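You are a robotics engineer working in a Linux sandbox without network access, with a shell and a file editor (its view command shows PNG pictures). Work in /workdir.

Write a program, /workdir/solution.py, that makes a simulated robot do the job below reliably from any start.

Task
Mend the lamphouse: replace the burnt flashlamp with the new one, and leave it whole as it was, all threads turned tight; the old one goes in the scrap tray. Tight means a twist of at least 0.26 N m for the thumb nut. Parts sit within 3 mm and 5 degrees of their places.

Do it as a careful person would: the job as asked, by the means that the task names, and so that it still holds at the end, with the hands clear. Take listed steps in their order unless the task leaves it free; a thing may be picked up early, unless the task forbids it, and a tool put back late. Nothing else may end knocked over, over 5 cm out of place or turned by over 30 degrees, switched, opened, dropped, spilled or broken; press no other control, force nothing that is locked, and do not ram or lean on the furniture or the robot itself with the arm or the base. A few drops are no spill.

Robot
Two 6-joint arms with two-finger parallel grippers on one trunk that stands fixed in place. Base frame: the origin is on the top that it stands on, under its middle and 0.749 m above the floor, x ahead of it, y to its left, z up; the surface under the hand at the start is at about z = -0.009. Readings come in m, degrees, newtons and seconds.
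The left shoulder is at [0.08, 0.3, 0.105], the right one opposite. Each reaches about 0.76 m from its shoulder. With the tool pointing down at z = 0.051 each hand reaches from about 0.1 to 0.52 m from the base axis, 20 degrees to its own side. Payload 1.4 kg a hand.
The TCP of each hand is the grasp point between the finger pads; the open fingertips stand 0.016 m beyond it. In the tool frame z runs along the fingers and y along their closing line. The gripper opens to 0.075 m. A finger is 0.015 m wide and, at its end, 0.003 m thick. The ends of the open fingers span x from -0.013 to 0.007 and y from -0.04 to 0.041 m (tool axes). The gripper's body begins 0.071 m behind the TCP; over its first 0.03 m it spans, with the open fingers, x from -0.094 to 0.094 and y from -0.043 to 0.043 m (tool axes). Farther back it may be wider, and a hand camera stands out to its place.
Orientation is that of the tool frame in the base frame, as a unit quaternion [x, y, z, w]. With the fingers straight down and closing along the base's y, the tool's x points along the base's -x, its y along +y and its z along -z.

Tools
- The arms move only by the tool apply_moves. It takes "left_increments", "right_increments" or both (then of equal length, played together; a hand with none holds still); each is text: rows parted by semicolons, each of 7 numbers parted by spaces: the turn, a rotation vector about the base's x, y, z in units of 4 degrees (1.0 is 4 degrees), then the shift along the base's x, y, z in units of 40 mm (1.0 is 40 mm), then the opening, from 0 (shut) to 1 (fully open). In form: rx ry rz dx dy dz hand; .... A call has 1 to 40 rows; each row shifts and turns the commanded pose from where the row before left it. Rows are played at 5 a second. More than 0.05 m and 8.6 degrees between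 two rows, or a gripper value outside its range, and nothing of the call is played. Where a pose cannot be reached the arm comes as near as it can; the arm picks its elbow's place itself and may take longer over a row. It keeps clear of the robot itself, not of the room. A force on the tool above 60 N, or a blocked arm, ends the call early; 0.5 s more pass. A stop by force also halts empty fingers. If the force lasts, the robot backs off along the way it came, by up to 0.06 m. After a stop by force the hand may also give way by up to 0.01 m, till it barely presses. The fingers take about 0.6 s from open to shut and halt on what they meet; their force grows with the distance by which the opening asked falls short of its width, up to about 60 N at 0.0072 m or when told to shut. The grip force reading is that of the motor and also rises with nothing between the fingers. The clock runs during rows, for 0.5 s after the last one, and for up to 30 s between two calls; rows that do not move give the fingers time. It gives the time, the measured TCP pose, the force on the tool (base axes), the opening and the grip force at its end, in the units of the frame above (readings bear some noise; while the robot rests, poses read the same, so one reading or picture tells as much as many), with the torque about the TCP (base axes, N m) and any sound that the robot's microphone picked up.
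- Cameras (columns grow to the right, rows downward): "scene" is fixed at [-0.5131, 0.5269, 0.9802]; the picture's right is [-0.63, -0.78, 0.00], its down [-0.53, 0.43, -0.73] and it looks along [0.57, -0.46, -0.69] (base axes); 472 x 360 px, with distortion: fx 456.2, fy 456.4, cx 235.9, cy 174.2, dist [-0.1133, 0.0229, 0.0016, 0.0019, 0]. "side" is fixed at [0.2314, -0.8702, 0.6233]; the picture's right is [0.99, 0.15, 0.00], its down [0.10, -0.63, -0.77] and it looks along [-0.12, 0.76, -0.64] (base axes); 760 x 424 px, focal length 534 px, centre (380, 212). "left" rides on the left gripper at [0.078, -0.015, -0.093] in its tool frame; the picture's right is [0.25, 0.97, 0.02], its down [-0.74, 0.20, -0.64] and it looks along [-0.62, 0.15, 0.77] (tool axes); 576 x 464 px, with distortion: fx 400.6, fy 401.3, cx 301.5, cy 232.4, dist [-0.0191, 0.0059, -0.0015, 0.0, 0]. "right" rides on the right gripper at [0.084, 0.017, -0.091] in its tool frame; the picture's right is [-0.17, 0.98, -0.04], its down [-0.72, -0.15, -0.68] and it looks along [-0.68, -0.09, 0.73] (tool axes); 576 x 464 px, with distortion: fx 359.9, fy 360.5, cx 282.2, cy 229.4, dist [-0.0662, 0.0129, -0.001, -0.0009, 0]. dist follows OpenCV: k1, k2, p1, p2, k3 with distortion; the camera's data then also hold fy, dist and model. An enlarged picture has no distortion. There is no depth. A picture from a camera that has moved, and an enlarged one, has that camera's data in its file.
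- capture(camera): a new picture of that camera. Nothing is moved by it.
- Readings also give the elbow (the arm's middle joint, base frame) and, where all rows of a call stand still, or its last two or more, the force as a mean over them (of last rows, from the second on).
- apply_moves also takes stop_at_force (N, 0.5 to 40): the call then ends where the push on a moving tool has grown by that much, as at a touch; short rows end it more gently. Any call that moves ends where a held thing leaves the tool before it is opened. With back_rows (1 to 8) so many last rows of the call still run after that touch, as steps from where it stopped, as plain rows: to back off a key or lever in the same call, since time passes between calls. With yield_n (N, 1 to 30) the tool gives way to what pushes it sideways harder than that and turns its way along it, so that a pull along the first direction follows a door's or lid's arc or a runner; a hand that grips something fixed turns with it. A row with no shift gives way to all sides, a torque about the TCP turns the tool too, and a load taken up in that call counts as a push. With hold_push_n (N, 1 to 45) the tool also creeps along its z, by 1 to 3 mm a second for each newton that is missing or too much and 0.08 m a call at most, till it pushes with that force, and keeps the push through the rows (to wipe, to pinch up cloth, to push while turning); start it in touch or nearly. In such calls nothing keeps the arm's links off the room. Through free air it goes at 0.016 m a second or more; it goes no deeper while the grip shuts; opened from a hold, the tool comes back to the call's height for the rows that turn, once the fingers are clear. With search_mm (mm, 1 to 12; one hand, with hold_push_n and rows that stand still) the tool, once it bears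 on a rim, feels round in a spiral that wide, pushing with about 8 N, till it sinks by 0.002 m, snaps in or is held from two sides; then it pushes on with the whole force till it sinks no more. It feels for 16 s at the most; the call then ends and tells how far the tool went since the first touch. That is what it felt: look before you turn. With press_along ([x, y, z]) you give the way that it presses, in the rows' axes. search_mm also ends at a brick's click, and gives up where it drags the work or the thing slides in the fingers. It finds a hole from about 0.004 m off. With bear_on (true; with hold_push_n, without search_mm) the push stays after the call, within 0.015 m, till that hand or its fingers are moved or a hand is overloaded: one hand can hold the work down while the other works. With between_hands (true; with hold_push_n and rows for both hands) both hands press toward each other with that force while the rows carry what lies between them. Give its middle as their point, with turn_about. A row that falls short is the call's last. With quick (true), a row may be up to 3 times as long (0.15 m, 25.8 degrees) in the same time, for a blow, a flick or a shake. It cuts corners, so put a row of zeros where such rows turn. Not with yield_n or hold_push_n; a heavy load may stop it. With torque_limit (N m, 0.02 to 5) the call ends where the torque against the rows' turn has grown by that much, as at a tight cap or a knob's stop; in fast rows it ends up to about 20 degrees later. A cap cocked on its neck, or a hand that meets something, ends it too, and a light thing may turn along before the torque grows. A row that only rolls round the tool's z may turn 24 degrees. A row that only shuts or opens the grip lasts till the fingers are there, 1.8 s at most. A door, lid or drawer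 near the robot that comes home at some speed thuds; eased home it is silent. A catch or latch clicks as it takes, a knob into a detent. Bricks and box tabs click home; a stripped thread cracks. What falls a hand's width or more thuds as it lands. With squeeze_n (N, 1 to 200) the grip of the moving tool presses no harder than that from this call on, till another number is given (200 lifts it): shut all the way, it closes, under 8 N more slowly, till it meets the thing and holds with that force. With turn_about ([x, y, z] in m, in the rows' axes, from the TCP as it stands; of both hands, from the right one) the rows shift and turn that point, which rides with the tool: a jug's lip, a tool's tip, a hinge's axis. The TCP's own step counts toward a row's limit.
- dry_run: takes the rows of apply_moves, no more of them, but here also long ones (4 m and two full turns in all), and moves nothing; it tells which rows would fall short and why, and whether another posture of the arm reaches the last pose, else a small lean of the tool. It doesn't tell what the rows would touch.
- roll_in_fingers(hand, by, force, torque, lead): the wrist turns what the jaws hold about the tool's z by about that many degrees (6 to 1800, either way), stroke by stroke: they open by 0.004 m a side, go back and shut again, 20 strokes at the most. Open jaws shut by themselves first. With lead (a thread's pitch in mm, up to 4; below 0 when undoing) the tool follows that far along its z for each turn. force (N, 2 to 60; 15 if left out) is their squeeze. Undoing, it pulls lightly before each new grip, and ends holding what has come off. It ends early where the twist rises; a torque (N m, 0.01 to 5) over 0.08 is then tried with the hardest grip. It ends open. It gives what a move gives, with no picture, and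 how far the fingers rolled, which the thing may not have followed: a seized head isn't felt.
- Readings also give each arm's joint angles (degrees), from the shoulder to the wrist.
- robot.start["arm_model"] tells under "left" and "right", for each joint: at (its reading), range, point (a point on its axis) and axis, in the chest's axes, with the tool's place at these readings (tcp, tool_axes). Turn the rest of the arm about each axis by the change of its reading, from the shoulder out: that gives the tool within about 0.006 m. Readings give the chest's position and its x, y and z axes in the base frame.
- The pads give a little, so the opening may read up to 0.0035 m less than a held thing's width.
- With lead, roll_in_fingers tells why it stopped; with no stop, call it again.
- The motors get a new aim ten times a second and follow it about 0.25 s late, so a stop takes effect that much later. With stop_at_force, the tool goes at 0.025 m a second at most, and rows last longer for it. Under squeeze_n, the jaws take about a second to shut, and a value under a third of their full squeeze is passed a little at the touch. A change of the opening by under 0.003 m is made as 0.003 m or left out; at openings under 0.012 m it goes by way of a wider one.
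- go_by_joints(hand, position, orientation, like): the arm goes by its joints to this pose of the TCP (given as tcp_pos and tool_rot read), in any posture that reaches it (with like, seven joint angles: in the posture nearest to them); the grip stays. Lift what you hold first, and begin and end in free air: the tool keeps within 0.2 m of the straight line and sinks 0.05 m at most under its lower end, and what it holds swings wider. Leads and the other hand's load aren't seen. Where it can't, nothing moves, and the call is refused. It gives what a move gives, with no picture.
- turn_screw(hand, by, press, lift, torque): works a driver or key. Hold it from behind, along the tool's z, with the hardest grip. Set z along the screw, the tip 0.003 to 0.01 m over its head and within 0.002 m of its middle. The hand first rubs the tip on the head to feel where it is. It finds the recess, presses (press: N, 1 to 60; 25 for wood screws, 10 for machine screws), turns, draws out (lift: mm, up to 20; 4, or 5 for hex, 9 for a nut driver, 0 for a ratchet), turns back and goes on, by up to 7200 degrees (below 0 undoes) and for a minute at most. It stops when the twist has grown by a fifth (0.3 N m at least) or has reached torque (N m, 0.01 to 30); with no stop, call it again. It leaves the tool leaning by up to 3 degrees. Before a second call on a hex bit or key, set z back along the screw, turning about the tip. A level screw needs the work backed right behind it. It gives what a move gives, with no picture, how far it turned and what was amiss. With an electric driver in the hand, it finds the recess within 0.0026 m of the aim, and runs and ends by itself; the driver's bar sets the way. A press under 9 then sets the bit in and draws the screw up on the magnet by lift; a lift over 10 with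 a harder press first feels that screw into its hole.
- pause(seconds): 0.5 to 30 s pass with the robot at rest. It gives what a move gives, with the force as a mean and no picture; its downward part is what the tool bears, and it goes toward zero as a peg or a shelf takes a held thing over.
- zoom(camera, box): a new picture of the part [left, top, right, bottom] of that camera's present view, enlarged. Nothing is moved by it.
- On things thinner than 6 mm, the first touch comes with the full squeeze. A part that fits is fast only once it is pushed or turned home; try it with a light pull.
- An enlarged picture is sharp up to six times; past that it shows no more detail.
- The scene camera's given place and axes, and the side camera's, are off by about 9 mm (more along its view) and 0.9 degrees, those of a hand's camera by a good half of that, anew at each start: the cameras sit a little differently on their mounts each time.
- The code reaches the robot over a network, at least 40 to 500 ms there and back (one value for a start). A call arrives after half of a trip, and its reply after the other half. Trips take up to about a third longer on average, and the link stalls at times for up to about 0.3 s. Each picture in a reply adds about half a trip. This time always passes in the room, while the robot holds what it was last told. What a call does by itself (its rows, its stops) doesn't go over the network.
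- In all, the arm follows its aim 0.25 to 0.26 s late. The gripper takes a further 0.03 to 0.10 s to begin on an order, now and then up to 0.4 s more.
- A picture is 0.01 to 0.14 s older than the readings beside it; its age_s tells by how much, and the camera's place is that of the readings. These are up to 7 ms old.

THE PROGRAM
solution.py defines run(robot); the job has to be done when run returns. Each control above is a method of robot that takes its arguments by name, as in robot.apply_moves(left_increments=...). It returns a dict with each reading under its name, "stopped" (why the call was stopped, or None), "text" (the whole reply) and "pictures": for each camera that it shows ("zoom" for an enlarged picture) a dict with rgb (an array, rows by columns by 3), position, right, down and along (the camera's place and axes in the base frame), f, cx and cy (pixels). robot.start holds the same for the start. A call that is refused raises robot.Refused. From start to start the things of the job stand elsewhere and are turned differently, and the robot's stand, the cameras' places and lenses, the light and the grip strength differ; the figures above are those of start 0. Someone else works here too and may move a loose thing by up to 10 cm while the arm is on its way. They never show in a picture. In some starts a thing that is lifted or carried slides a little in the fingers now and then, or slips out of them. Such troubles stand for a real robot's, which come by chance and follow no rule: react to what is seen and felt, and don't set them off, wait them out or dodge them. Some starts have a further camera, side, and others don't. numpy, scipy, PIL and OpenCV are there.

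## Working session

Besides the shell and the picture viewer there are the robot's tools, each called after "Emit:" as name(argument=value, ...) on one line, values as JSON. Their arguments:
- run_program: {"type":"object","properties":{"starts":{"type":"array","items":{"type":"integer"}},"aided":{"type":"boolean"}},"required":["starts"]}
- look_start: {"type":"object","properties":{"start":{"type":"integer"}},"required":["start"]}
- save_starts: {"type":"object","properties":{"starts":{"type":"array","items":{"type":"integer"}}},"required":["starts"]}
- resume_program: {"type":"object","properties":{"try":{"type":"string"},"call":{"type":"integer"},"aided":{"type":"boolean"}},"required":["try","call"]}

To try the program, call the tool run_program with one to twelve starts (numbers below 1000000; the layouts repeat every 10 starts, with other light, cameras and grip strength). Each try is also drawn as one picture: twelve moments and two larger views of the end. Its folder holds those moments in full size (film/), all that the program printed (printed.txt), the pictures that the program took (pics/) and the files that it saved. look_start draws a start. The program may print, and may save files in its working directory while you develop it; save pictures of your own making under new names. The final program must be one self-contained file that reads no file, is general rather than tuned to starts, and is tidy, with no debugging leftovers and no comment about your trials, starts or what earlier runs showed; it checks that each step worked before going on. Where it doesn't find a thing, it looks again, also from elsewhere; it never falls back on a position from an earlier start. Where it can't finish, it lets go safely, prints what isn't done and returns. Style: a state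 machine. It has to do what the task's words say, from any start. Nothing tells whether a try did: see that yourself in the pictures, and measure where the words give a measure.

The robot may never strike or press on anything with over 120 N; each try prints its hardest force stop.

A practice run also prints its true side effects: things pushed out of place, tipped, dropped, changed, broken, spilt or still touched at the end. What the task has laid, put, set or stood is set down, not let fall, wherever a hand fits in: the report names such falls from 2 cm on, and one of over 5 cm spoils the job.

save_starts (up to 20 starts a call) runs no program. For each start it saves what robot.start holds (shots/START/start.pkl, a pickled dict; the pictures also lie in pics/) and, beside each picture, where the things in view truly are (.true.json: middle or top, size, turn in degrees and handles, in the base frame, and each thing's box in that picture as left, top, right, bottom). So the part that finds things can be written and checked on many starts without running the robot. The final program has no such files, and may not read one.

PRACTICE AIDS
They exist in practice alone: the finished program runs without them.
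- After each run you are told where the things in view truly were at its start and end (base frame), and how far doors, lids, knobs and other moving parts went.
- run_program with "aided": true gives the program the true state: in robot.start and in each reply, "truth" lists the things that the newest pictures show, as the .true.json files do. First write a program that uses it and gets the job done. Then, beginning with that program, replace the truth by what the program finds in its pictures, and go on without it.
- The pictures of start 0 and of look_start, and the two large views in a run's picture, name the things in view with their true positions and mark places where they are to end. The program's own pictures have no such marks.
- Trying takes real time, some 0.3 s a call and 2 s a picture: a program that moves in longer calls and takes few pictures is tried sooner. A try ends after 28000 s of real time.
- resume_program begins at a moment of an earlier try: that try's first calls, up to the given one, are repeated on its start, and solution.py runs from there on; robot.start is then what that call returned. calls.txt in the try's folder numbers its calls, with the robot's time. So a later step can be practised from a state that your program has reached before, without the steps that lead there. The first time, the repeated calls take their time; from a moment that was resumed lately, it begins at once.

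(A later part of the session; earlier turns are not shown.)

```bash
cd /workdir && ls src dev runs | head -150 && wc -l src/*
```

```text
dev:
ang.py
ang2.py
ang3.py
build.py
cal1.pkl
collect.py
dims.py
dr.sh
drop.py
e1.py
e2.py
e3.py
e4.py
e5.py
e6.py
e7.py
e8.py
e9.py
ed.py
exp.py
fake.py
fk.sh
fk_check.py
g.sh
hooks.py
jt.py
lamp_ref.pkl
lib0.py
mont.py
multi.py
o.sh
off.py
pics.py
replay.py
slip.py
smoke.py
st.py
summ.py
t1.py
t10.py
t11.py
t12.py
t13.py
t14.py
t15.py
t16.py
t17.py
t18.py
t19.py
t2.py
t20.py
t20.sh
t21.py
t22.py
t23.py
t24.py
t25.py
t3.py
t4.py
t5.py
t6.py
t7.py
t8.py
t9.py
tr.py
tt.py
tw.py
viz.py

runs:
002_start2
003_start1
004_start0
004_start3
004_start5
005_start5
006_start0
006_start1
007_start5
008_start5
009_start5
010_start5
011_start5
013_start0
013_start1
013_start5
014_start1
014_start10
014_start15
014_start2
014_start3
014_start34
014_start37
014_start4
014_start6
014_start7
014_start8
014_start9
015_start1
015_start34
015_start6
015_start8
016_start11
016_start12
016_start17
016_start20
016_start25
016_start34
017_start11
017_start17
017_start20
017_start25
017_start34
018_start34
018_start40
018_start41
018_start42
018_start43
018_start44
018_start45
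018_start46
018_start47
018_start48
018_start49
018_start8
019_start41
019_start44
019_start46
019_start47
019_start49
020_start50
020_start51
020_start52
020_start53
020_start54
020_start55
020_start56
020_start57
020_start58
020_start59
020_start60
020_start62
021_start4
022_start53
022_start60
022_start61
022_start62
022_start63
022_start64
   118 src/10_geometry.py
   137 src/20_solids.py
   157 src/25_shapes.py
   173 src/30_vision.py
   219 src/40_belief.py
   257 src/50_arm.py
    91 src/55_view.py
   189 src/60_room.py
   213 src/70_eyes.py
   386 src/80_hands.py
   197 src/85_spanner.py
   169 src/90_job.py
  2306 total
```

```bash
cd /workdir && cat src/80_hands.py
```

```text
# ----------------------------------------------------------------------------- taking and placing parts

LAST_RESORT = 30
IN_SEAT = spread((0.7, 0.5, 0.2), (0.2, 0.2, 0.5))


class Hands:
    """Chooses grips, and takes parts from one place to another. It shuns the postures of earlier mishaps."""

    def __init__(self, room, eyes):
        self.room, self.eyes, self.belief = room, eyes, room.belief
        self.plots = {}
        self.mishaps = []

    def use(self, arm):
        self.room.make_way(arm)
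        self.eyes.acquaint(arm)

    # Choosing

    def holds(self, part, leans=None):
        """Costs and poses in the tool's frame at which a part can be held, with one end in the camera's view."""
        floor = self.belief.pose()[2, 3] + (0.003 if part.parent is self.room.tray else 0) - part.pose()[2, 3]
        ahead = 0.5 * max(part.solid.bounds()[1][0] * part.scale() - 0.048, 0)
        lean = np.array(leans or ([0, -8, 8, -16, 16, -24, 24, -32, 32] if ahead else [0])) * DEG
        tips = max(part.tips * part.scale(), floor + 0.0008) + 0.007 * np.abs(lean)
        tool = raised(pose(ahead * EX), tips) @ spin(EY, lean) @ spin(EX, np.pi) @ pose(-FINGERTIP * EZ)
        return 2 * np.abs(lean), inv(tool)

    def likenesses(self, part):
        """Costs and turns that leave a part as it lies. A lamp in pockets can be taken from aside, too."""
        pocketed = part in (self.room.old_lamp, self.room.new_lamp) and part.parent in (self.room.cradle, self.room.body)
        rolls = np.array([0, -8, 8, -16, 16] if pocketed else [0]) * DEG
        return np.repeat(3 * np.abs(rolls), len(part.turns)), np.vstack(part.turns @ spin(EX, rolls)[:, None])

    def strain(self, arm, part, hold, poses, on):
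        """How awkward it is to have a part at these poses on something; infinite where it can't be done."""
        tools = poses @ inv(hold)
        cost = np.full(len(tools), np.inf)
        reach = norm((tools[:, :3, 3] - arm.base)[:, :2])
        some = np.flatnonzero(reach < 0.62)
        if len(some):
            q = arm.solve(np.stack([tools[some], raised(tools[some], part.entry + 0.012)]))
            leeway = arm.leeway(q).min(0)
            some, q, leeway = some[leeway > 1.5 * DEG], q[:, leeway > 1.5 * DEG], leeway[leeway > 1.5 * DEG]
        if len(some):
            skip = [part, self.room.other(arm)] + ([] if on is self.belief else self.room.pile(on))
            load = apply(hold, part.solid.frame(0.03) * part.scale())
            clear = self.room.clearance(arm, q, part.opening(), load, skip, False, 0.018 * (on is self.belief)).min(0)
            cost[some] = np.where(clear > -0.002, ramp(leeway, 8 * DEG, 0) + 4 * ramp(clear, 0.025, -0.002) ** 2
                                  + 6 * ramp(reach[some], 0.28, 0.6) ** 2, np.inf)
            for which, posture in self.mishaps:
                cost[some] += 1.2 * (which is arm) * ramp(norm((q[0] - posture) * JOINT_EFFORT), 0.16, 0.06)
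        return cost

    def place_pose(self, on, base):
        return self.belief.pose() @ base if on is self.belief else on.spot(base)

    def reversal(self, part, turns, on, bases):
        """For each turn and base, the cost of putting the hood or the plate back the other way round."""
        one_way = on is self.room.body and part in (self.room.hood, self.room.plate)
        return LAST_RESORT * one_way * (np.outer((part.seat @ turns)[..., 0, 0], bases[:, 0, 0]) < 0)

    def plan(self, part, on, bases, costs, least=np.inf):
        """The best arm, turn of the part, hold and one of the bases to bring a part to; None if there is none."""
        best, (tolls, turns) = None, self.likenesses(part)
        costs = costs + self.reversal(part, turns, on, bases)
        for arm in self.room.arms:
            for cost, hold in zip(*self.holds(part)):
                cost = cost + tolls + (0 if arm in self.eyes.acquainted else 0.3)
                if cost.min() < least:
                    cost = cost + self.strain(arm, part, hold, part.pose() @ turns, part.parent)
                if cost.min() < least:
                    cost = cost[:, None] + costs + self.strain(arm, part, hold, self.place_pose(on, bases), on)
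                if cost.min() < least:
                    turn, base = np.unravel_index(cost.argmin(), cost.shape)
                    least, best = cost.min(), (arm, turns[turn], hold, bases[base])
        return best

    def parking(self, part):
        """Poses on the bare table where a part has room, and their costs."""
        free = ndimage.binary_closing(self.eyes.bare, iterations=2)
        points = apply(self.belief.pose(), CHART[free] + 0.004 * EZ)
        apart = [thing.distance(points) - 0.012 * (thing is self.room.stand)
                 for thing in self.room.known([part]) if thing.parent is self.belief]
        apart += [other.solid.distance(apply(inv(self.belief.pose() @ base), points) / other.scale())
                  for other, base in self.plots.items() if other is not part and other.parent is self.room.body]
        free[free] = np.min(apart, 0) > 0.011
        space = ndimage.distance_transform_edt(free) * CELL
        high = part.solid.bounds()[1] * part.scale()
        cells = np.argwhere(space > high[1])
        if not len(cells):
            raise Trouble(f"the table has no room for the {part.name}")
        cells, yaws = self.belief.random.choice(cells, 30000), self.belief.random.uniform(0, TURN, 30000)
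        spine = np.linspace(-1, 1, 15)[:, None, None] * (high[0] - 0.7 * high[1]) * rot(np.outer(yaws, EZ))[:, :2, 0]
        spare = ndimage.map_coordinates(space, (cells + spine / CELL).T, order=1).min(1) - high[1]
        some = np.flatnonzero(spare > 0)[:400]
        if not len(some):
            raise Trouble(f"the table has no room for the {part.name}")
        bases = flat(CHART[tuple(cells[some].T)] + part.lift(), yaws[some])
        return bases, 2 * norm((bases - part.pose())[:, :2, 3]) + 0.8 * ramp(spare[some], 0.02, 0)

    def book(self, part):
        """Keeps a place on the table free for a part."""
        plan = self.plan(part, self.belief, *self.parking(part))
        if plan:
            self.plots[part] = plan[3]

    # Moving

    def approach(self, arm, target, thing):
        """Takes the hand high over a pose at a thing, and makes sure that the thing is still there."""
        T = target()
        top = max([each.rim()[:, 2].max() for each in self.room.pile(thing)]) if thing else -np.inf
        height = max(top + FINGERTIP + 0.02 - T[2, 3], 0.035)
        over = arm.upward(T, height)[-1]
        self.room.go(arm, over)
        self.check_hold(arm)
        seen = not thing or self.eyes.look(arm, thing) or self.eyes.look(arm, thing, thing.rim())
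        if not seen:
            self.refind(arm, thing)
        if norm((target() - T)[:2, 3]) > 0.015 or (np.abs(offset(T, target())[3:]) / DEG > (20, 20, 8)).any():
            raise Trouble("the aim has moved")
        if not seen:
            self.room.make_way(arm)
            self.room.go(arm, over)

    def refind(self, arm, thing):
        if not self.eyes.inspect(arm, thing):
            lowest = thing.lowest()
            self.eyes.find(thing if lowest is not thing and self.eyes.inspect(arm, lowest) else lowest)

    @staticmethod
    def holding(arm, part):
        return (-0.021 if part.tilt else -0.0045) < arm.gap - part.width * part.scale() < 0.004

    def check_hold(self, arm):
        if arm.held and not self.holding(arm, arm.held):
            raise Trouble(f"the {arm.held.name} has slipped")

    def seek(self, arm):
        """Finds a part that has left the fingers: where it came from or was to go, or else on the table."""
        part, lost = arm.held, arm.held.pose()
        fallen = flat(lost[:3, 3] * (1, 1, 0) + part.lift(), bearing(lost[:, 0]))
        arm.held = None
        self.back_off(arm)
        for on, base in part.haunts[::-1] + [(self.belief, fallen)]:
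            part.put(on, base, spread((4, 4, 2), (1, 2, 4)))
            if norm((part.pose() - lost)[:2, 3]) < 0.04 and self.eyes.study(arm, part):
                return
        self.eyes.find(part)

    def straddle(self, arm, part, target):
        """Brings the open fingers to both sides of a part."""
        arm.asked = part.opening() + 0.012
        self.approach(arm, target, part)
        above = (part.solid.bounds()[1][2] - part.tips) * part.scale() + 0.004
        arm.asked = part.opening()
        arm.move(raised(target(), above))
        self.eyes.look(arm, part)
        arm.settle(raised(target(), above), within=2 * MM, tries=2)
        arm.steer(raised(target(), 0.004))
        self.eyes.look(arm, part)
        arm.settle(target(), within=0.6 * MM, tries=4)

    def clasp(self, arm, part):
        arm.grip(0, squeeze_n=part.squeeze)
        if not self.holding(arm, part):
            raise Trouble(f"the fingers didn't close on the {part.name}")

    def adopt(self, arm, part, turn, hold):
        """Believes from now on that a part, turned into its like, goes with the hand."""
        slid = offset(hold, inv(arm.pose()) @ part.pose() @ turn) * (1, 0, 1, 0, 1, 0)
        part.haunts, part.seat = [(part.parent, part.base)], part.seat @ spun_like(pose(), EZ, turn)
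        part.put(arm, hold @ nudge(slid), spread((1.5, 0.5, 1.5 * part.sway), (1.5, 2 * part.sway, 0.7)))
        arm.held = part

    def draw_up(self, arm, height, force):
        """Pulls straight up, with that force at most. Tells whether the hand rose."""
        start = arm.pose()
        for _ in range(25):
            risen, spare = arm.pose()[2, 3] - start[2, 3], force + arm.push()
            if risen > height:
                return True
            if spare < 1:
                break
            arm.steer(raised(start, risen + min(0.0015 * spare, 0.008)), free=False)
        arm.play([arm.q + arm.sag] * 2)
        return False

    def pick(self, arm, part, turn, hold):
        self.straddle(arm, part, lambda: part.pose() @ turn @ inv(hold))
        self.clasp(arm, part)
        guided = 0 if part.parent is self.belief else part.entry
        self.adopt(arm, part, turn, hold)
        free = arm.pose()[2, 3] + guided + 0.004
        for force in (12, 15, 18):
            if self.draw_up(arm, free - arm.pose()[2, 3], force):
                break
            self.wriggle(arm, -5)
        else:
            part.put(*part.haunts[0], spread(2, 2))
            self.release(arm, part)
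            raise Trouble(f"the {part.name} sticks")
        self.check_hold(arm)
        self.eyes.look(arm)

    @staticmethod
    def wriggle(arm, push, strength=1.0):
        """Presses down with that force, while it nudges the held part to all sides and twists it."""
        angles = np.arange(12) * TURN / 6
        leads = [arm.lead_for((strength * np.cos(angle), strength * np.sin(angle), -push),
                              (0, 0, 0.25 * strength * np.sin(1.5 * angle))) for angle in angles]
        arm.play(arm.q + arm.sag + np.array(leads + 2 * [arm.lead_for(-push * EZ)]))

    @staticmethod
    def touch_down(arm, target):
        """Lowers the hand toward a pose till it bears on something. Tells how far above the pose that is."""
        gliding = max(arm.push(), 1.0)
        for _ in range(25):
            above = arm.pose()[2, 3] - target[2, 3]
            if arm.push() > gliding + 3 or above < -0.008:
                break
            arm.steer(raised(target, above - 0.003), free=False)
        return arm.pose()[2, 3] - target[2, 3]

    def lay(self, arm, target):
        """Sets the held part down on something flat."""
        arm.move(raised(target(), 0.016))
        self.eyes.look(arm)
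        arm.steer(raised(target(), 0.01))
        if self.touch_down(arm, target()) > 0.0075:
            raise Trouble(f"the {arm.held.name} came down on something")

    def insert(self, arm, target):
        """Lowers the held part into its guides. Where it is caught, it tries again a little aside."""
        part, body = arm.held, self.room.body
        entry = part.entry * part.scale()
        arm.move(raised(target(), entry + 0.012))
        self.eyes.look(arm, body)
        for attempt in range(14):
            aside = pose(0.5 * MM * np.sqrt(max(attempt - 1, 0)) * rot(2.4 * attempt * EZ)[0])
            arm.steer(raised(aside @ target(), entry + 0.006))
            self.eyes.look(arm, body)
            self.eyes.look(arm, body, self.near_end(arm))
            for height in (0.004, 0.003, 0.002):
                arm.settle(raised(aside @ target(), entry + height), within=0.4 * MM, tries=2)
            if norm((arm.pose() - aside @ target())[:2, 3]) > 0.006:
                raise Trouble(f"the {part.name} is caught beside its place")
            above = self.touch_down(arm, aside @ target())
            for _ in range(3):
                if above > 0.002:
                    self.wriggle(arm, 2)
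                    before, above = above, self.touch_down(arm, raised(arm.pose(), target()[2, 3] - arm.pose()[2, 3]))
                    if above > before - 0.002:
                        break
            self.check_hold(arm)
            part.doubt((1, 0.1, 1.5 * part.sway), (1, 3 * part.sway, 0.3))
            self.eyes.look(arm, body)
            rim = part.rim()
            miss = rim - apply(target() @ inv(arm.pose()), rim)
            if miss[:, 2].max() < 0.0035 and norm(miss[:, :2]).max() < 0.0055:
                return
            arm.move(raised(target(), entry + 0.012), pace=0.005)
        raise Trouble(f"the {part.name} doesn't go into its place")

    @staticmethod
    def near_end(arm):
        """Points around the end of the held part that the camera sees best."""
        rim = arm.held.rim(0.005)
        ahead = apply(inv(arm.pose()), rim)[:, 0]
        return surroundings(rim[ahead > min(ahead.max(), 0.06) - 0.03])

    def release(self, arm, part):
        """Takes the strain off, opens the fingers and draws them up."""
        arm.play([arm.q + arm.sag + arm.lead_for(-EZ)] * 2)
        width, T = arm.gap, arm.pose()
        arm.play([arm.q + arm.sag] * 3, [width + 0.004, part.opening(), part.opening()])
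        arm.held = None
        arm.follow(arm.upward(T, 0.035))

    def let_sink(self, arm, part):
        """Draws the fingers off a part on its edge so that the upper one helps it over, and sees how it ends up."""
        arm.play([arm.q + arm.sag] * 3, arm.gap + 0.008)
        arm.held = None
        arm.move(arm.pose() @ pose((0, -0.03 * arm.pose()[2, 1], -0.035)), pace=0.004)
        self.eyes.find(part)

    def back_off(self, arm):
        """Takes a hand up from wherever a step has left it; an empty one opens first."""
        if not arm.held:
            arm.play([arm.q + arm.sag] * 2, min(arm.gap + 0.015, OPEN))
        if arm.pose()[2, 3] < 0.12:
            arm.follow(arm.upward(arm.pose(), min(0.135 - arm.pose()[2, 3], 0.05)))

    def place(self, arm, on, base):
        part = arm.held
        part.haunts.append((on, base))

        def target():
            return self.place_pose(on, base) @ part.tipped(part.tilt) @ inv(arm.hold())

        self.approach(arm, target, None if on is self.belief else on)
        if on is self.room.body:
            self.insert(arm, target)
            part.put(on, base, spread(1.5, (1, 1.5, 1.5)))
        else:
            self.lay(arm, target)
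            part.put(on, base, spread((4, 4, 0.3 if on is self.belief else 3), (0.2, 0.2, 4)))
        if part.tilt:
            self.let_sink(arm, part)
            return
        self.release(arm, part)
        if not (self.eyes.look(arm, part) or self.eyes.inspect(arm, part)):
            self.refind(arm, part)
            raise Trouble(f"the {part.name} isn't where it was put")

    def deliver(self, arm, on, bases, costs):
        """Puts what a hand holds at one of these places. Tells whether it reaches any."""
        part = arm.held
        costs = costs + self.reversal(part, pose(), on, bases)
        costs = costs + self.strain(arm, part, arm.hold(), self.place_pose(on, bases) @ part.tipped(part.tilt), on)
        if costs.min() < LAST_RESORT:
            self.place(arm, on, bases[costs.argmin()])
        return costs.min() < LAST_RESORT

    def set_aside(self, arm):
        if not self.deliver(arm, self.belief, *self.parking(arm.held)):
            raise Trouble(f"the {arm.name} reaches no place for the {arm.held.name}")

    def tip_back(self, part):
        """Turns a part that has fallen over toward its foot, at a place from where it can be taken again."""
        def strain(arm, hold, poses):
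            return self.strain(arm, part, hold, poses, self.belief)

        def hold_at(tilt, yaw, lean):
            tool = spin(EZ, yaw) @ spin(EY, lean) @ downward((FINGERTIP - 0.004) * EZ, 0)
            return inv(pose(part.middle()) @ spin(EX, -tilt) @ tool)

        best, least, (bases, costs) = None, np.inf, self.parking(part)
        places, turns = self.belief.pose() @ bases, part.turns if part.tilt > 170 * DEG else part.turns[:1]
        ways = [(arm, *heave) for arm in self.room.arms for heave in part.heaves]
        costs += 2 * np.min([strain(arm, hold_at(0, yaw, lean), places) for arm, yaw, lean, swing in ways if swing], 0)
        for arm, yaw, lean, swing in ways:
            hold, tilt = hold_at(part.tilt, yaw, lean), part.tilt - np.clip(part.tilt, -swing, swing)
            taking = strain(arm, hold, part.pose() @ turns)
            if np.isfinite(taking.min()):
                whole = taking.min() + 6 * abs(tilt) + costs + strain(arm, hold, places @ part.tipped(tilt))
                if whole.min() < least:
                    least, best = whole.min(), (arm, turns[taking.argmin()], hold, bases[whole.argmin()], tilt)
        if best is None:
            raise Trouble(f"no hand can stand the {part.name} up")
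        arm, turn, hold, base, tilt = best
        self.use(arm)
        self.pick(arm, part, turn, hold)
        part.tilt = tilt
        self.place(arm, self.belief, base)

    def stand_up(self, part):
        for _ in range(5):
            if part.tilt:
                self.tip_back(part)
        if part.tilt:
            raise Trouble(f"the {part.name} doesn't stand up")

    def bring(self, part, on, bases, costs=0):
        """Takes a part to one of these places, by way of the table if no hand reaches both ends."""
        if part.parent in self.room.arms:
            if not part.tilt and self.deliver(part.parent, on, bases, costs):
                return
            self.set_aside(part.parent)
        self.stand_up(part)
        plan = self.plan(part, on, bases, costs, LAST_RESORT)
        if plan is None and on is not self.belief:
            stops, _ = self.parking(part)
            middle = (part.pose() + self.place_pose(on, bases[0]))[:2, 3] / 2
            self.bring(part, self.belief, stops, 12 * norm(stops[:, :2, 3] - middle))
            plan = self.plan(part, on, bases, costs)
        if plan is None:
            raise Trouble(f"no hand can bring the {part.name} there")
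        arm, turn, hold, base = plan
        self.use(arm)
        self.pick(arm, part, turn, hold)
        self.place(arm, on, base)
```

```bash
cd /workdir && cat src/90_job.py && cat src/85_spanner.py
```

```text
# ----------------------------------------------------------------------------- the job

class Job:
    """The state machine. A state does one step, checks it and names the next state."""

    TRIES = 5
    STATES = [
        ("find the things", lambda job, room: job.survey()),
        ("loosen the first thumb nut", lambda job, room: job.loosen(room.nuts[0])),
        ("loosen the second thumb nut", lambda job, room: job.loosen(room.nuts[1])),
        ("take off the second thumb nut", lambda job, room: job.take_off(room.nuts[1])),
        ("take off the first thumb nut", lambda job, room: job.take_off(room.nuts[0])),
        ("lift off the clamp plate", lambda job, room: job.lift_off(room.plate)),
        ("lift off the reflector hood", lambda job, room: job.lift_off(room.hood)),
        ("lay the burnt flashlamp in the scrap tray", lambda job, room: job.scrap()),
        ("fit the new flashlamp", lambda job, room: job.fit(room.new_lamp)),
        ("fit the reflector hood", lambda job, room: job.fit(room.hood)),
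        ("fit the clamp plate", lambda job, room: job.fit(room.plate)),
        ("screw on the first thumb nut", lambda job, room: job.screw_on(room.nuts[0])),
        ("screw on the second thumb nut", lambda job, room: job.screw_on(room.nuts[1])),
        ("draw the second thumb nut snug", lambda job, room: job.tighten(room.nuts[1], SNUG)),
        ("tighten the first thumb nut", lambda job, room: job.tighten(room.nuts[0], TIGHT)),
        ("tighten the second thumb nut", lambda job, room: job.tighten(room.nuts[1], TIGHT)),
        ("try both thumb nuts again", lambda job, room: job.try_nuts()),
        ("look the work over", lambda job, room: job.look_over()),
        ("take the hands away", lambda job, room: job.withdraw()),
    ]

    def __init__(self, robot):
        self.robot, self.room = robot, Room(robot)
        self.eyes = Eyes(self.room)
        self.hands = Hands(self.room, self.eyes)
        self.state, self.failures, self.twists = 0, 0, {}

    def survey(self):
        room = self.room
        for part in (room.old_lamp, room.hood, room.plate):
            part.put(room.body, part.seat, IN_SEAT)
        for nut in room.nuts:
            nut.put(room.body, raised(nut.seat, 0.0004 - THREAD), spread((0.1, 0.1, 0.8), 0.2))
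        room.new_lamp.put(room.cradle, pose(CRADLE_Z * EZ), spread((1.5, 0.7, 0.3), (0.2, 0.2, 0.8)))
        self.eyes.survey()
        for part in (room.plate, room.hood):
            self.hands.book(part)

    def spanner(self, nut):
        """A hand for twisting a nut hard; the other one helps if the lamphouse has proved to slide."""
        spanner, (first, second) = Spanner(self.hands, nut), self.room.nuts
        return spanner.braced(second if nut is first else first) if self.room.slippery else spanner.alone()

    def loosen(self, nut):
        spanner = self.spanner(nut)
        spanner.loosen()
        spanner.let_go()

    def take_off(self, nut):
        if nut.parent is self.room.body:
            Spanner(self.hands, nut).alone().undo()
        self.lift_off(nut)

    def lift_off(self, part):
        if part.parent is not self.room.belief:
            self.hands.bring(part, self.room.belief, *self.hands.parking(part))

    def scrap(self):
        if self.room.old_lamp.parent is not self.room.tray:
            along, askew, end = combinations([-0.008, 0, 0.008], np.arange(-20, 21, 10) * DEG, [0, np.pi])
            self.hands.bring(self.room.old_lamp, self.room.tray, flat(np.outer(along, EX) + TRAY_Z * EZ, askew + end),
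                             40 * np.abs(along) + np.abs(askew))

    def seated(self, part):
        """Whether a part is believed to lie in its place, which for a nut is anywhere on its thread."""
        if part.parent is not self.room.body:
            return False
        miss = np.abs(offset(self.room.body.spot(part.seat @ part.turns), part.pose())).min(0)
        if part in self.room.nuts:
            return (miss < spread((2, 2, 7.5), (5, 5, 180))).all()
        return (miss < spread(2.9, (180 if part is self.room.new_lamp else 4, 2.3, 3))).all()

    def fit(self, part):
        if not self.seated(part):
            self.hands.bring(part, self.room.body, part.seat @ part.turns)
        if not self.seated(part):
            raise Trouble(f"the {part.name} doesn't sit right")

    def screw_on(self, nut):
        """Leaves a nut a little short of the clamp plate, which one tight nut would tip over the hood's end."""
        self.fit(nut)
        spanner = Spanner(self.hands, nut).alone()
        spanner.run_down(0.0013)
        if spanner.height() > 0.003:
            spanner.undo()
            raise Trouble(f"the {nut.name} doesn't take the thread")
        spanner.let_go()

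    def tighten(self, nut, twist):
        """Tells how far the nut had to be turned."""
        spanner = self.spanner(nut)
        turned, self.twists[nut] = spanner.draw_to(twist)
        if spanner.let_go() > 0.002:
            raise Trouble(f"the {nut.name} doesn't bear on the clamp plate")
        return turned

    def try_nuts(self):
        """Goes from nut to nut till they give no more, since tightening the one can ease the other."""
        for count, nut in enumerate(3 * self.room.nuts):
            if self.tighten(nut, TIGHT) < 28 * DEG and count:
                return
        raise Trouble("the thumb nuts keep giving")

    def look_over(self):
        for part in (self.room.old_lamp, self.room.plate):
            self.hands.refind(self.eyes.nearest_arm(part.pose()[:3, 3]), part)
        for part in (self.room.plate, *self.room.nuts):
            if not self.seated(part):
                raise Trouble(f"the {part.name} doesn't sit right")

    def withdraw(self):
        for arm in self.room.arms:
            self.room.rest(arm)

    def recover(self):
        """Takes the hands up, and finds again what has got lost. After a second failure, it empties the hands."""
        self.room.bracing = None
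        for arm in self.room.arms:
            if arm.held and not self.hands.holding(arm, arm.held):
                self.hands.seek(arm)
            else:
                self.hands.back_off(arm)
            if arm.held and self.failures > 1:
                self.hands.set_aside(arm)
        for thing in self.room.things:
            if thing.parent is None and thing.mark:
                self.eyes.find(thing)

    def attempt(self, name, action):
        """Tells whether an action went well."""
        try:
            action()
            return True
        except (Trouble, self.robot.Refused) as trouble:
            print(f"While trying to {name}: {trouble}.")
            self.hands.mishaps.append((self.room.working, self.room.working.q))
            return False

    def step(self):
        name, action = self.STATES[self.state]
        ready = not self.failures or self.attempt("get ready again", self.recover)
        if ready and self.attempt(name, lambda: action(self, self.room)):
            self.state, self.failures = self.state + 1, 0
        else:
            self.failures += 1

    def give_up(self):
        for name, action in (("free the hands", self.recover), ("take the hands away", self.withdraw)):
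            any(self.attempt(name, action) for _ in range(2))
        print("Not done: " + "; ".join(name for name, _ in self.STATES[self.state:-1]) + ".")

    def run(self):
        while self.state < len(self.STATES) and self.failures < self.TRIES:
            self.step()
        if self.failures:
            self.give_up()
        else:
            print("The lamphouse is mended. The thumb nuts took {:.2f} and {:.2f} N m.".format(*self.twists.values()))


def run(robot):
    Job(robot).run()
# ----------------------------------------------------------------------------- turning a nut

# Twists in N m. TIGHT lies well over the 0.26 that are asked for, as the joints' friction blurs the readings.
SNUG = 0.18
TIGHT = 0.42
ANGLES = np.arange(0, 360, 5) * DEG


def best_stroke(costs, enough):
    """The worth, beginning and end of a long and easy stroke, given the cost of each of the ANGLES."""
    strokes = [(0, 0, 0)]
    for most in (1.0, 1.5, 2.2, 3.0, 4.5, 6.5, 9.0):
        for run, in ndimage.find_objects(ndimage.label(np.tile(costs, 2) < most)[0]):
            low, high = run.start * ANGLES[1], (run.stop - 1) * ANGLES[1]
            strokes.append((min(high - low, enough) / (2 + most), low, high))
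    return max(strokes, key=lambda stroke: (round(stroke[0], 6), stroke[2] - stroke[1]))


class Spanner:
    """A hand at a nut that sits on its stud. It turns the nut in strokes; angles grow as it is undone.

    A lamphouse that would turn along is held by a helper, or else pressed down with ballast newtons."""

    def __init__(self, hands, nut, lean=0):
        self.hands, self.room, self.nut = hands, hands.room, nut
        self.hold = hands.holds(nut, [lean])[1][0]
        self.costs = {arm: hands.strain(arm, nut, self.hold, nut.pose() @ spin(EZ, ANGLES), self.room.body)
                      for arm in self.room.arms}
        self.arm = self.low = self.high = self.angle = self.helper = None
        self.idle, self.ballast = [np.array([0.04, 0.11])], 0

    def alone(self):
        """Gives the work to the hand with the best stroke."""
        strokes = [(*best_stroke(self.costs[arm], 210 * DEG), arm) for arm in self.room.arms]
        _, self.low, self.high, self.arm = max(strokes, key=lambda stroke: stroke[0])
        if self.high - self.low < 24 * DEG:
            raise Trouble(f"no hand can turn the {self.nut.name}")
        return self

    def braced(self, other_nut):
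        """Has one hand keep the lamphouse from turning, by the other nut, if there is a stroke beside it."""
        gap, tools, strokes = self.nut.opening() + 0.012, self.tool(ANGLES), []
        helpers = {Spanner(self.hands, other_nut, lean): 0.03 * abs(lean) for lean in (0, -20, 20)}
        for arm, mate in (self.room.arms, self.room.arms[::-1]):
            mine, radii = arm.bulk(arm.solve(np.stack([tools, raised(tools, 0.04)])), gap)
            for helper, toll in helpers.items():
                for k in np.flatnonzero(np.isfinite(helper.costs[mate]))[::2]:
                    theirs, sizes = mate.bulk(mate.solve(helper.tool(ANGLES[k])), gap)
                    apart = (cdist(mine.reshape(-1, 3), theirs) - sizes).min(1).reshape(mine.shape[:3]) - radii
                    costs = self.costs[arm] + helper.costs[mate][k] + toll + 9 * ramp(apart.min((0, 2)), 0.06, 0.01) ** 2
                    strokes.append((*best_stroke(costs, 60 * DEG), arm, helper, ANGLES[k]))
        _, self.low, self.high, self.arm, helper, angle = max(strokes, key=lambda stroke: stroke[0], default=[0] * 6)
        if self.high - self.low < 24 * DEG:
            self.ballast = 15
            return self.alone()
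        helper.arm = self.room.other(self.arm)
        self.hands.eyes.acquaint(self.arm)
        helper.reach(angle)
        self.helper, self.room.bracing = helper, helper.arm
        return self

    def tool(self, angle):
        return self.nut.pose() @ spin(EZ, angle) @ inv(self.hold)

    def aims(self, end, step):
        angles = np.linspace(self.angle, end, int(abs(end - self.angle) / step) + 2)
        self.angle = end
        return self.arm.trace(self.tool(angles)) + self.arm.sag

    def height(self):
        """How far the nut stands above the clamp plate."""
        return (inv(self.room.body.pose()) @ self.nut.pose())[2, 3] / self.nut.scale() - NUT_Z

    def count(self, angle):
        """Believes that the nut has followed its thread for this angle."""
        self.nut.base = raised(self.nut.base, np.clip(PITCH * angle / TURN, -self.height(), THREAD - self.height()))
        self.nut.doubt((0, 0, 0.3 * abs(angle) / TURN), 0)

    def reach(self, angle):
        self.hands.use(self.arm)
        self.hands.straddle(self.arm, self.nut, lambda: self.tool(angle))
        self.angle = angle
        self.hands.clasp(self.arm, self.nut)

    def regrip(self, angle):
        """Opens the fingers, turns back to an angle and shuts them again."""
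        arm = self.arm
        arm.play([arm.q + arm.sag], self.nut.opening())
        if arm.adrift:
            arm.reaim()
        arm.play(self.aims(angle, 22 * DEG), quick=True)
        if not self.hands.eyes.look(arm, self.nut) and not self.hands.eyes.look(arm, self.nut):
            raise Trouble(f"the {self.nut.name} isn't seen on its stud")
        arm.settle(self.tool(angle), within=1.2 * MM, tries=2)
        self.hands.clasp(arm, self.nut)

    def wind_up(self, sense):
        """Sees to a grip from which the hand can turn that way, and tells how far it can."""
        start, end = (self.low, self.high)[::sense]
        if self.angle is None:
            self.reach(start)
        elif sense * (end - self.angle) < 4 * DEG or self.arm.adrift or not self.hands.holding(self.arm, self.nut):
            self.regrip(start)
        return abs(end - self.angle)

    def turn(self, by, push=0.0, **options):
        """Turns the nut while pressing it down with that force. Tells whether the turn was stopped."""
        start, aims = self.angle, self.aims(self.angle + by, 21 * DEG)
        aims = aims + self.arm.lead_for(-push * EZ, q=aims)
        stopped = self.arm.play(np.vstack([aims[1:], aims[-1]]), quick=True, **options)
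        if stopped:
            middle = (self.low + self.high) / 2
            self.angle = middle + rotvec(self.arm.pose() @ inv(self.tool(middle)))[2]
        self.count(self.angle - start)
        return stopped

    def check_stand(self, before):
        """Looks whether the lamphouse has stood the twist."""
        self.hands.eyes.look(self.arm, self.room.body)
        if abs(offset(before, self.room.body.pose())[5]) > (8 if self.helper else 2) * DEG:
            self.room.slippery = True
            raise Trouble(f"the lamphouse turns along with the {self.nut.name}")

    def loosen(self):
        self.wind_up(1)
        before = self.room.body.pose()
        for step in (8 * DEG, 12 * DEG, 20 * DEG):
            self.turn(min(self.wind_up(1), step), self.ballast)
            self.check_stand(before)

    def undo(self):
        """Turns the nut off its thread, and ends holding it above the stud."""
        arm, nut, pull = self.arm, self.nut, 7
        for _ in range(int(14 * TURN / (self.high - self.low))):
            self.turn(self.wind_up(1))
            if self.height() > THREAD - 0.0004 and self.hands.holding(arm, nut):
                on_stud, pull = arm.pose(), min(pull + 1.5 * (self.high - self.low) / TURN, 15)
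                if self.hands.draw_up(arm, 0.004, pull):
                    nut.base = raised(nut.base, (arm.pose() - on_stud)[2, 3])
                    self.hands.adopt(arm, nut, spin(EZ, self.angle), self.hold)
                    nut.haunts = [(self.room.body, nut.seat)]
                    self.hands.draw_up(arm, nut.entry + 0.002, pull + 3)
                    self.hands.check_hold(arm)
                    return
        raise Trouble(f"the {nut.name} doesn't come off")

    def torques(self):
        """The twist against tightening, as it is read and as the wrist's lag tells it."""
        return np.array([self.arm.twist, (Arm.STIFFNESS * (self.arm.q - self.arm.aim) * self.arm.axes[:, 2])[5]])

    def twist(self):
        """The twist beyond that of a nut that runs freely."""
        return np.mean(self.torques() - np.median(self.idle, 0))

    def run_down(self, height):
        """Runs the nut down its thread till it stands that high above the clamp plate, or meets resistance."""
        for _ in range(int(11 * TURN / (self.high - self.low))):
            stroke = self.wind_up(-1)
            by = np.clip((self.height() - height) / PITCH * TURN, 2 * DEG, stroke)
            if self.turn(-by, push=2, torque_limit=0.2) or self.height() < height + 0.0001:
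                return

    def draw_to(self, wanted):
        """Turns the nut on in small steps till the twist is as wanted, or nearly so where things slip.

        Tells how far that was, and the twist."""
        twists, turned, before = [SNUG], 0, None
        while len(twists) < 100 and (np.array(twists) > 0.28).sum() < 30:
            bearing_down = max(twists[-2:]) > 0.1
            step = min(self.wind_up(-1), (5 if bearing_down else 12) * DEG)
            before = before if bearing_down and before is not None else self.room.body.pose()
            self.turn(-step, self.ballast * bearing_down)
            twists, turned = twists + [self.twist()], turned + step
            if twists[-1] > 0.14:
                self.check_stand(before)
            elif not bearing_down:
                self.idle.append(self.torques())
            enough = min(wanted, 0.36) if self.ballast or (np.array(twists) > 0.28).sum() > 12 else wanted
            if len(twists) > 2 and twists[-1] > enough and twists[-2] > enough - 0.1:
                return turned, twists[-1]
        raise Trouble(f"the {self.nut.name} doesn't get tight")

    def let_go(self):
        """Takes the hands off, and tells how high the nut is seen to stand."""
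        eyes = self.hands.eyes
        self.hands.release(self.arm, self.nut)
        self.nut.doubt((0, 0, 0.5), 0)
        seen = eyes.look(self.arm, self.nut)
        if self.helper:
            self.room.rest(self.arm)
            self.room.bracing = None
            self.helper.let_go()
        if not (seen or eyes.inspect(self.arm, self.nut)):
            raise Trouble(f"the {self.nut.name} isn't seen on its stud")
        return self.height()
```

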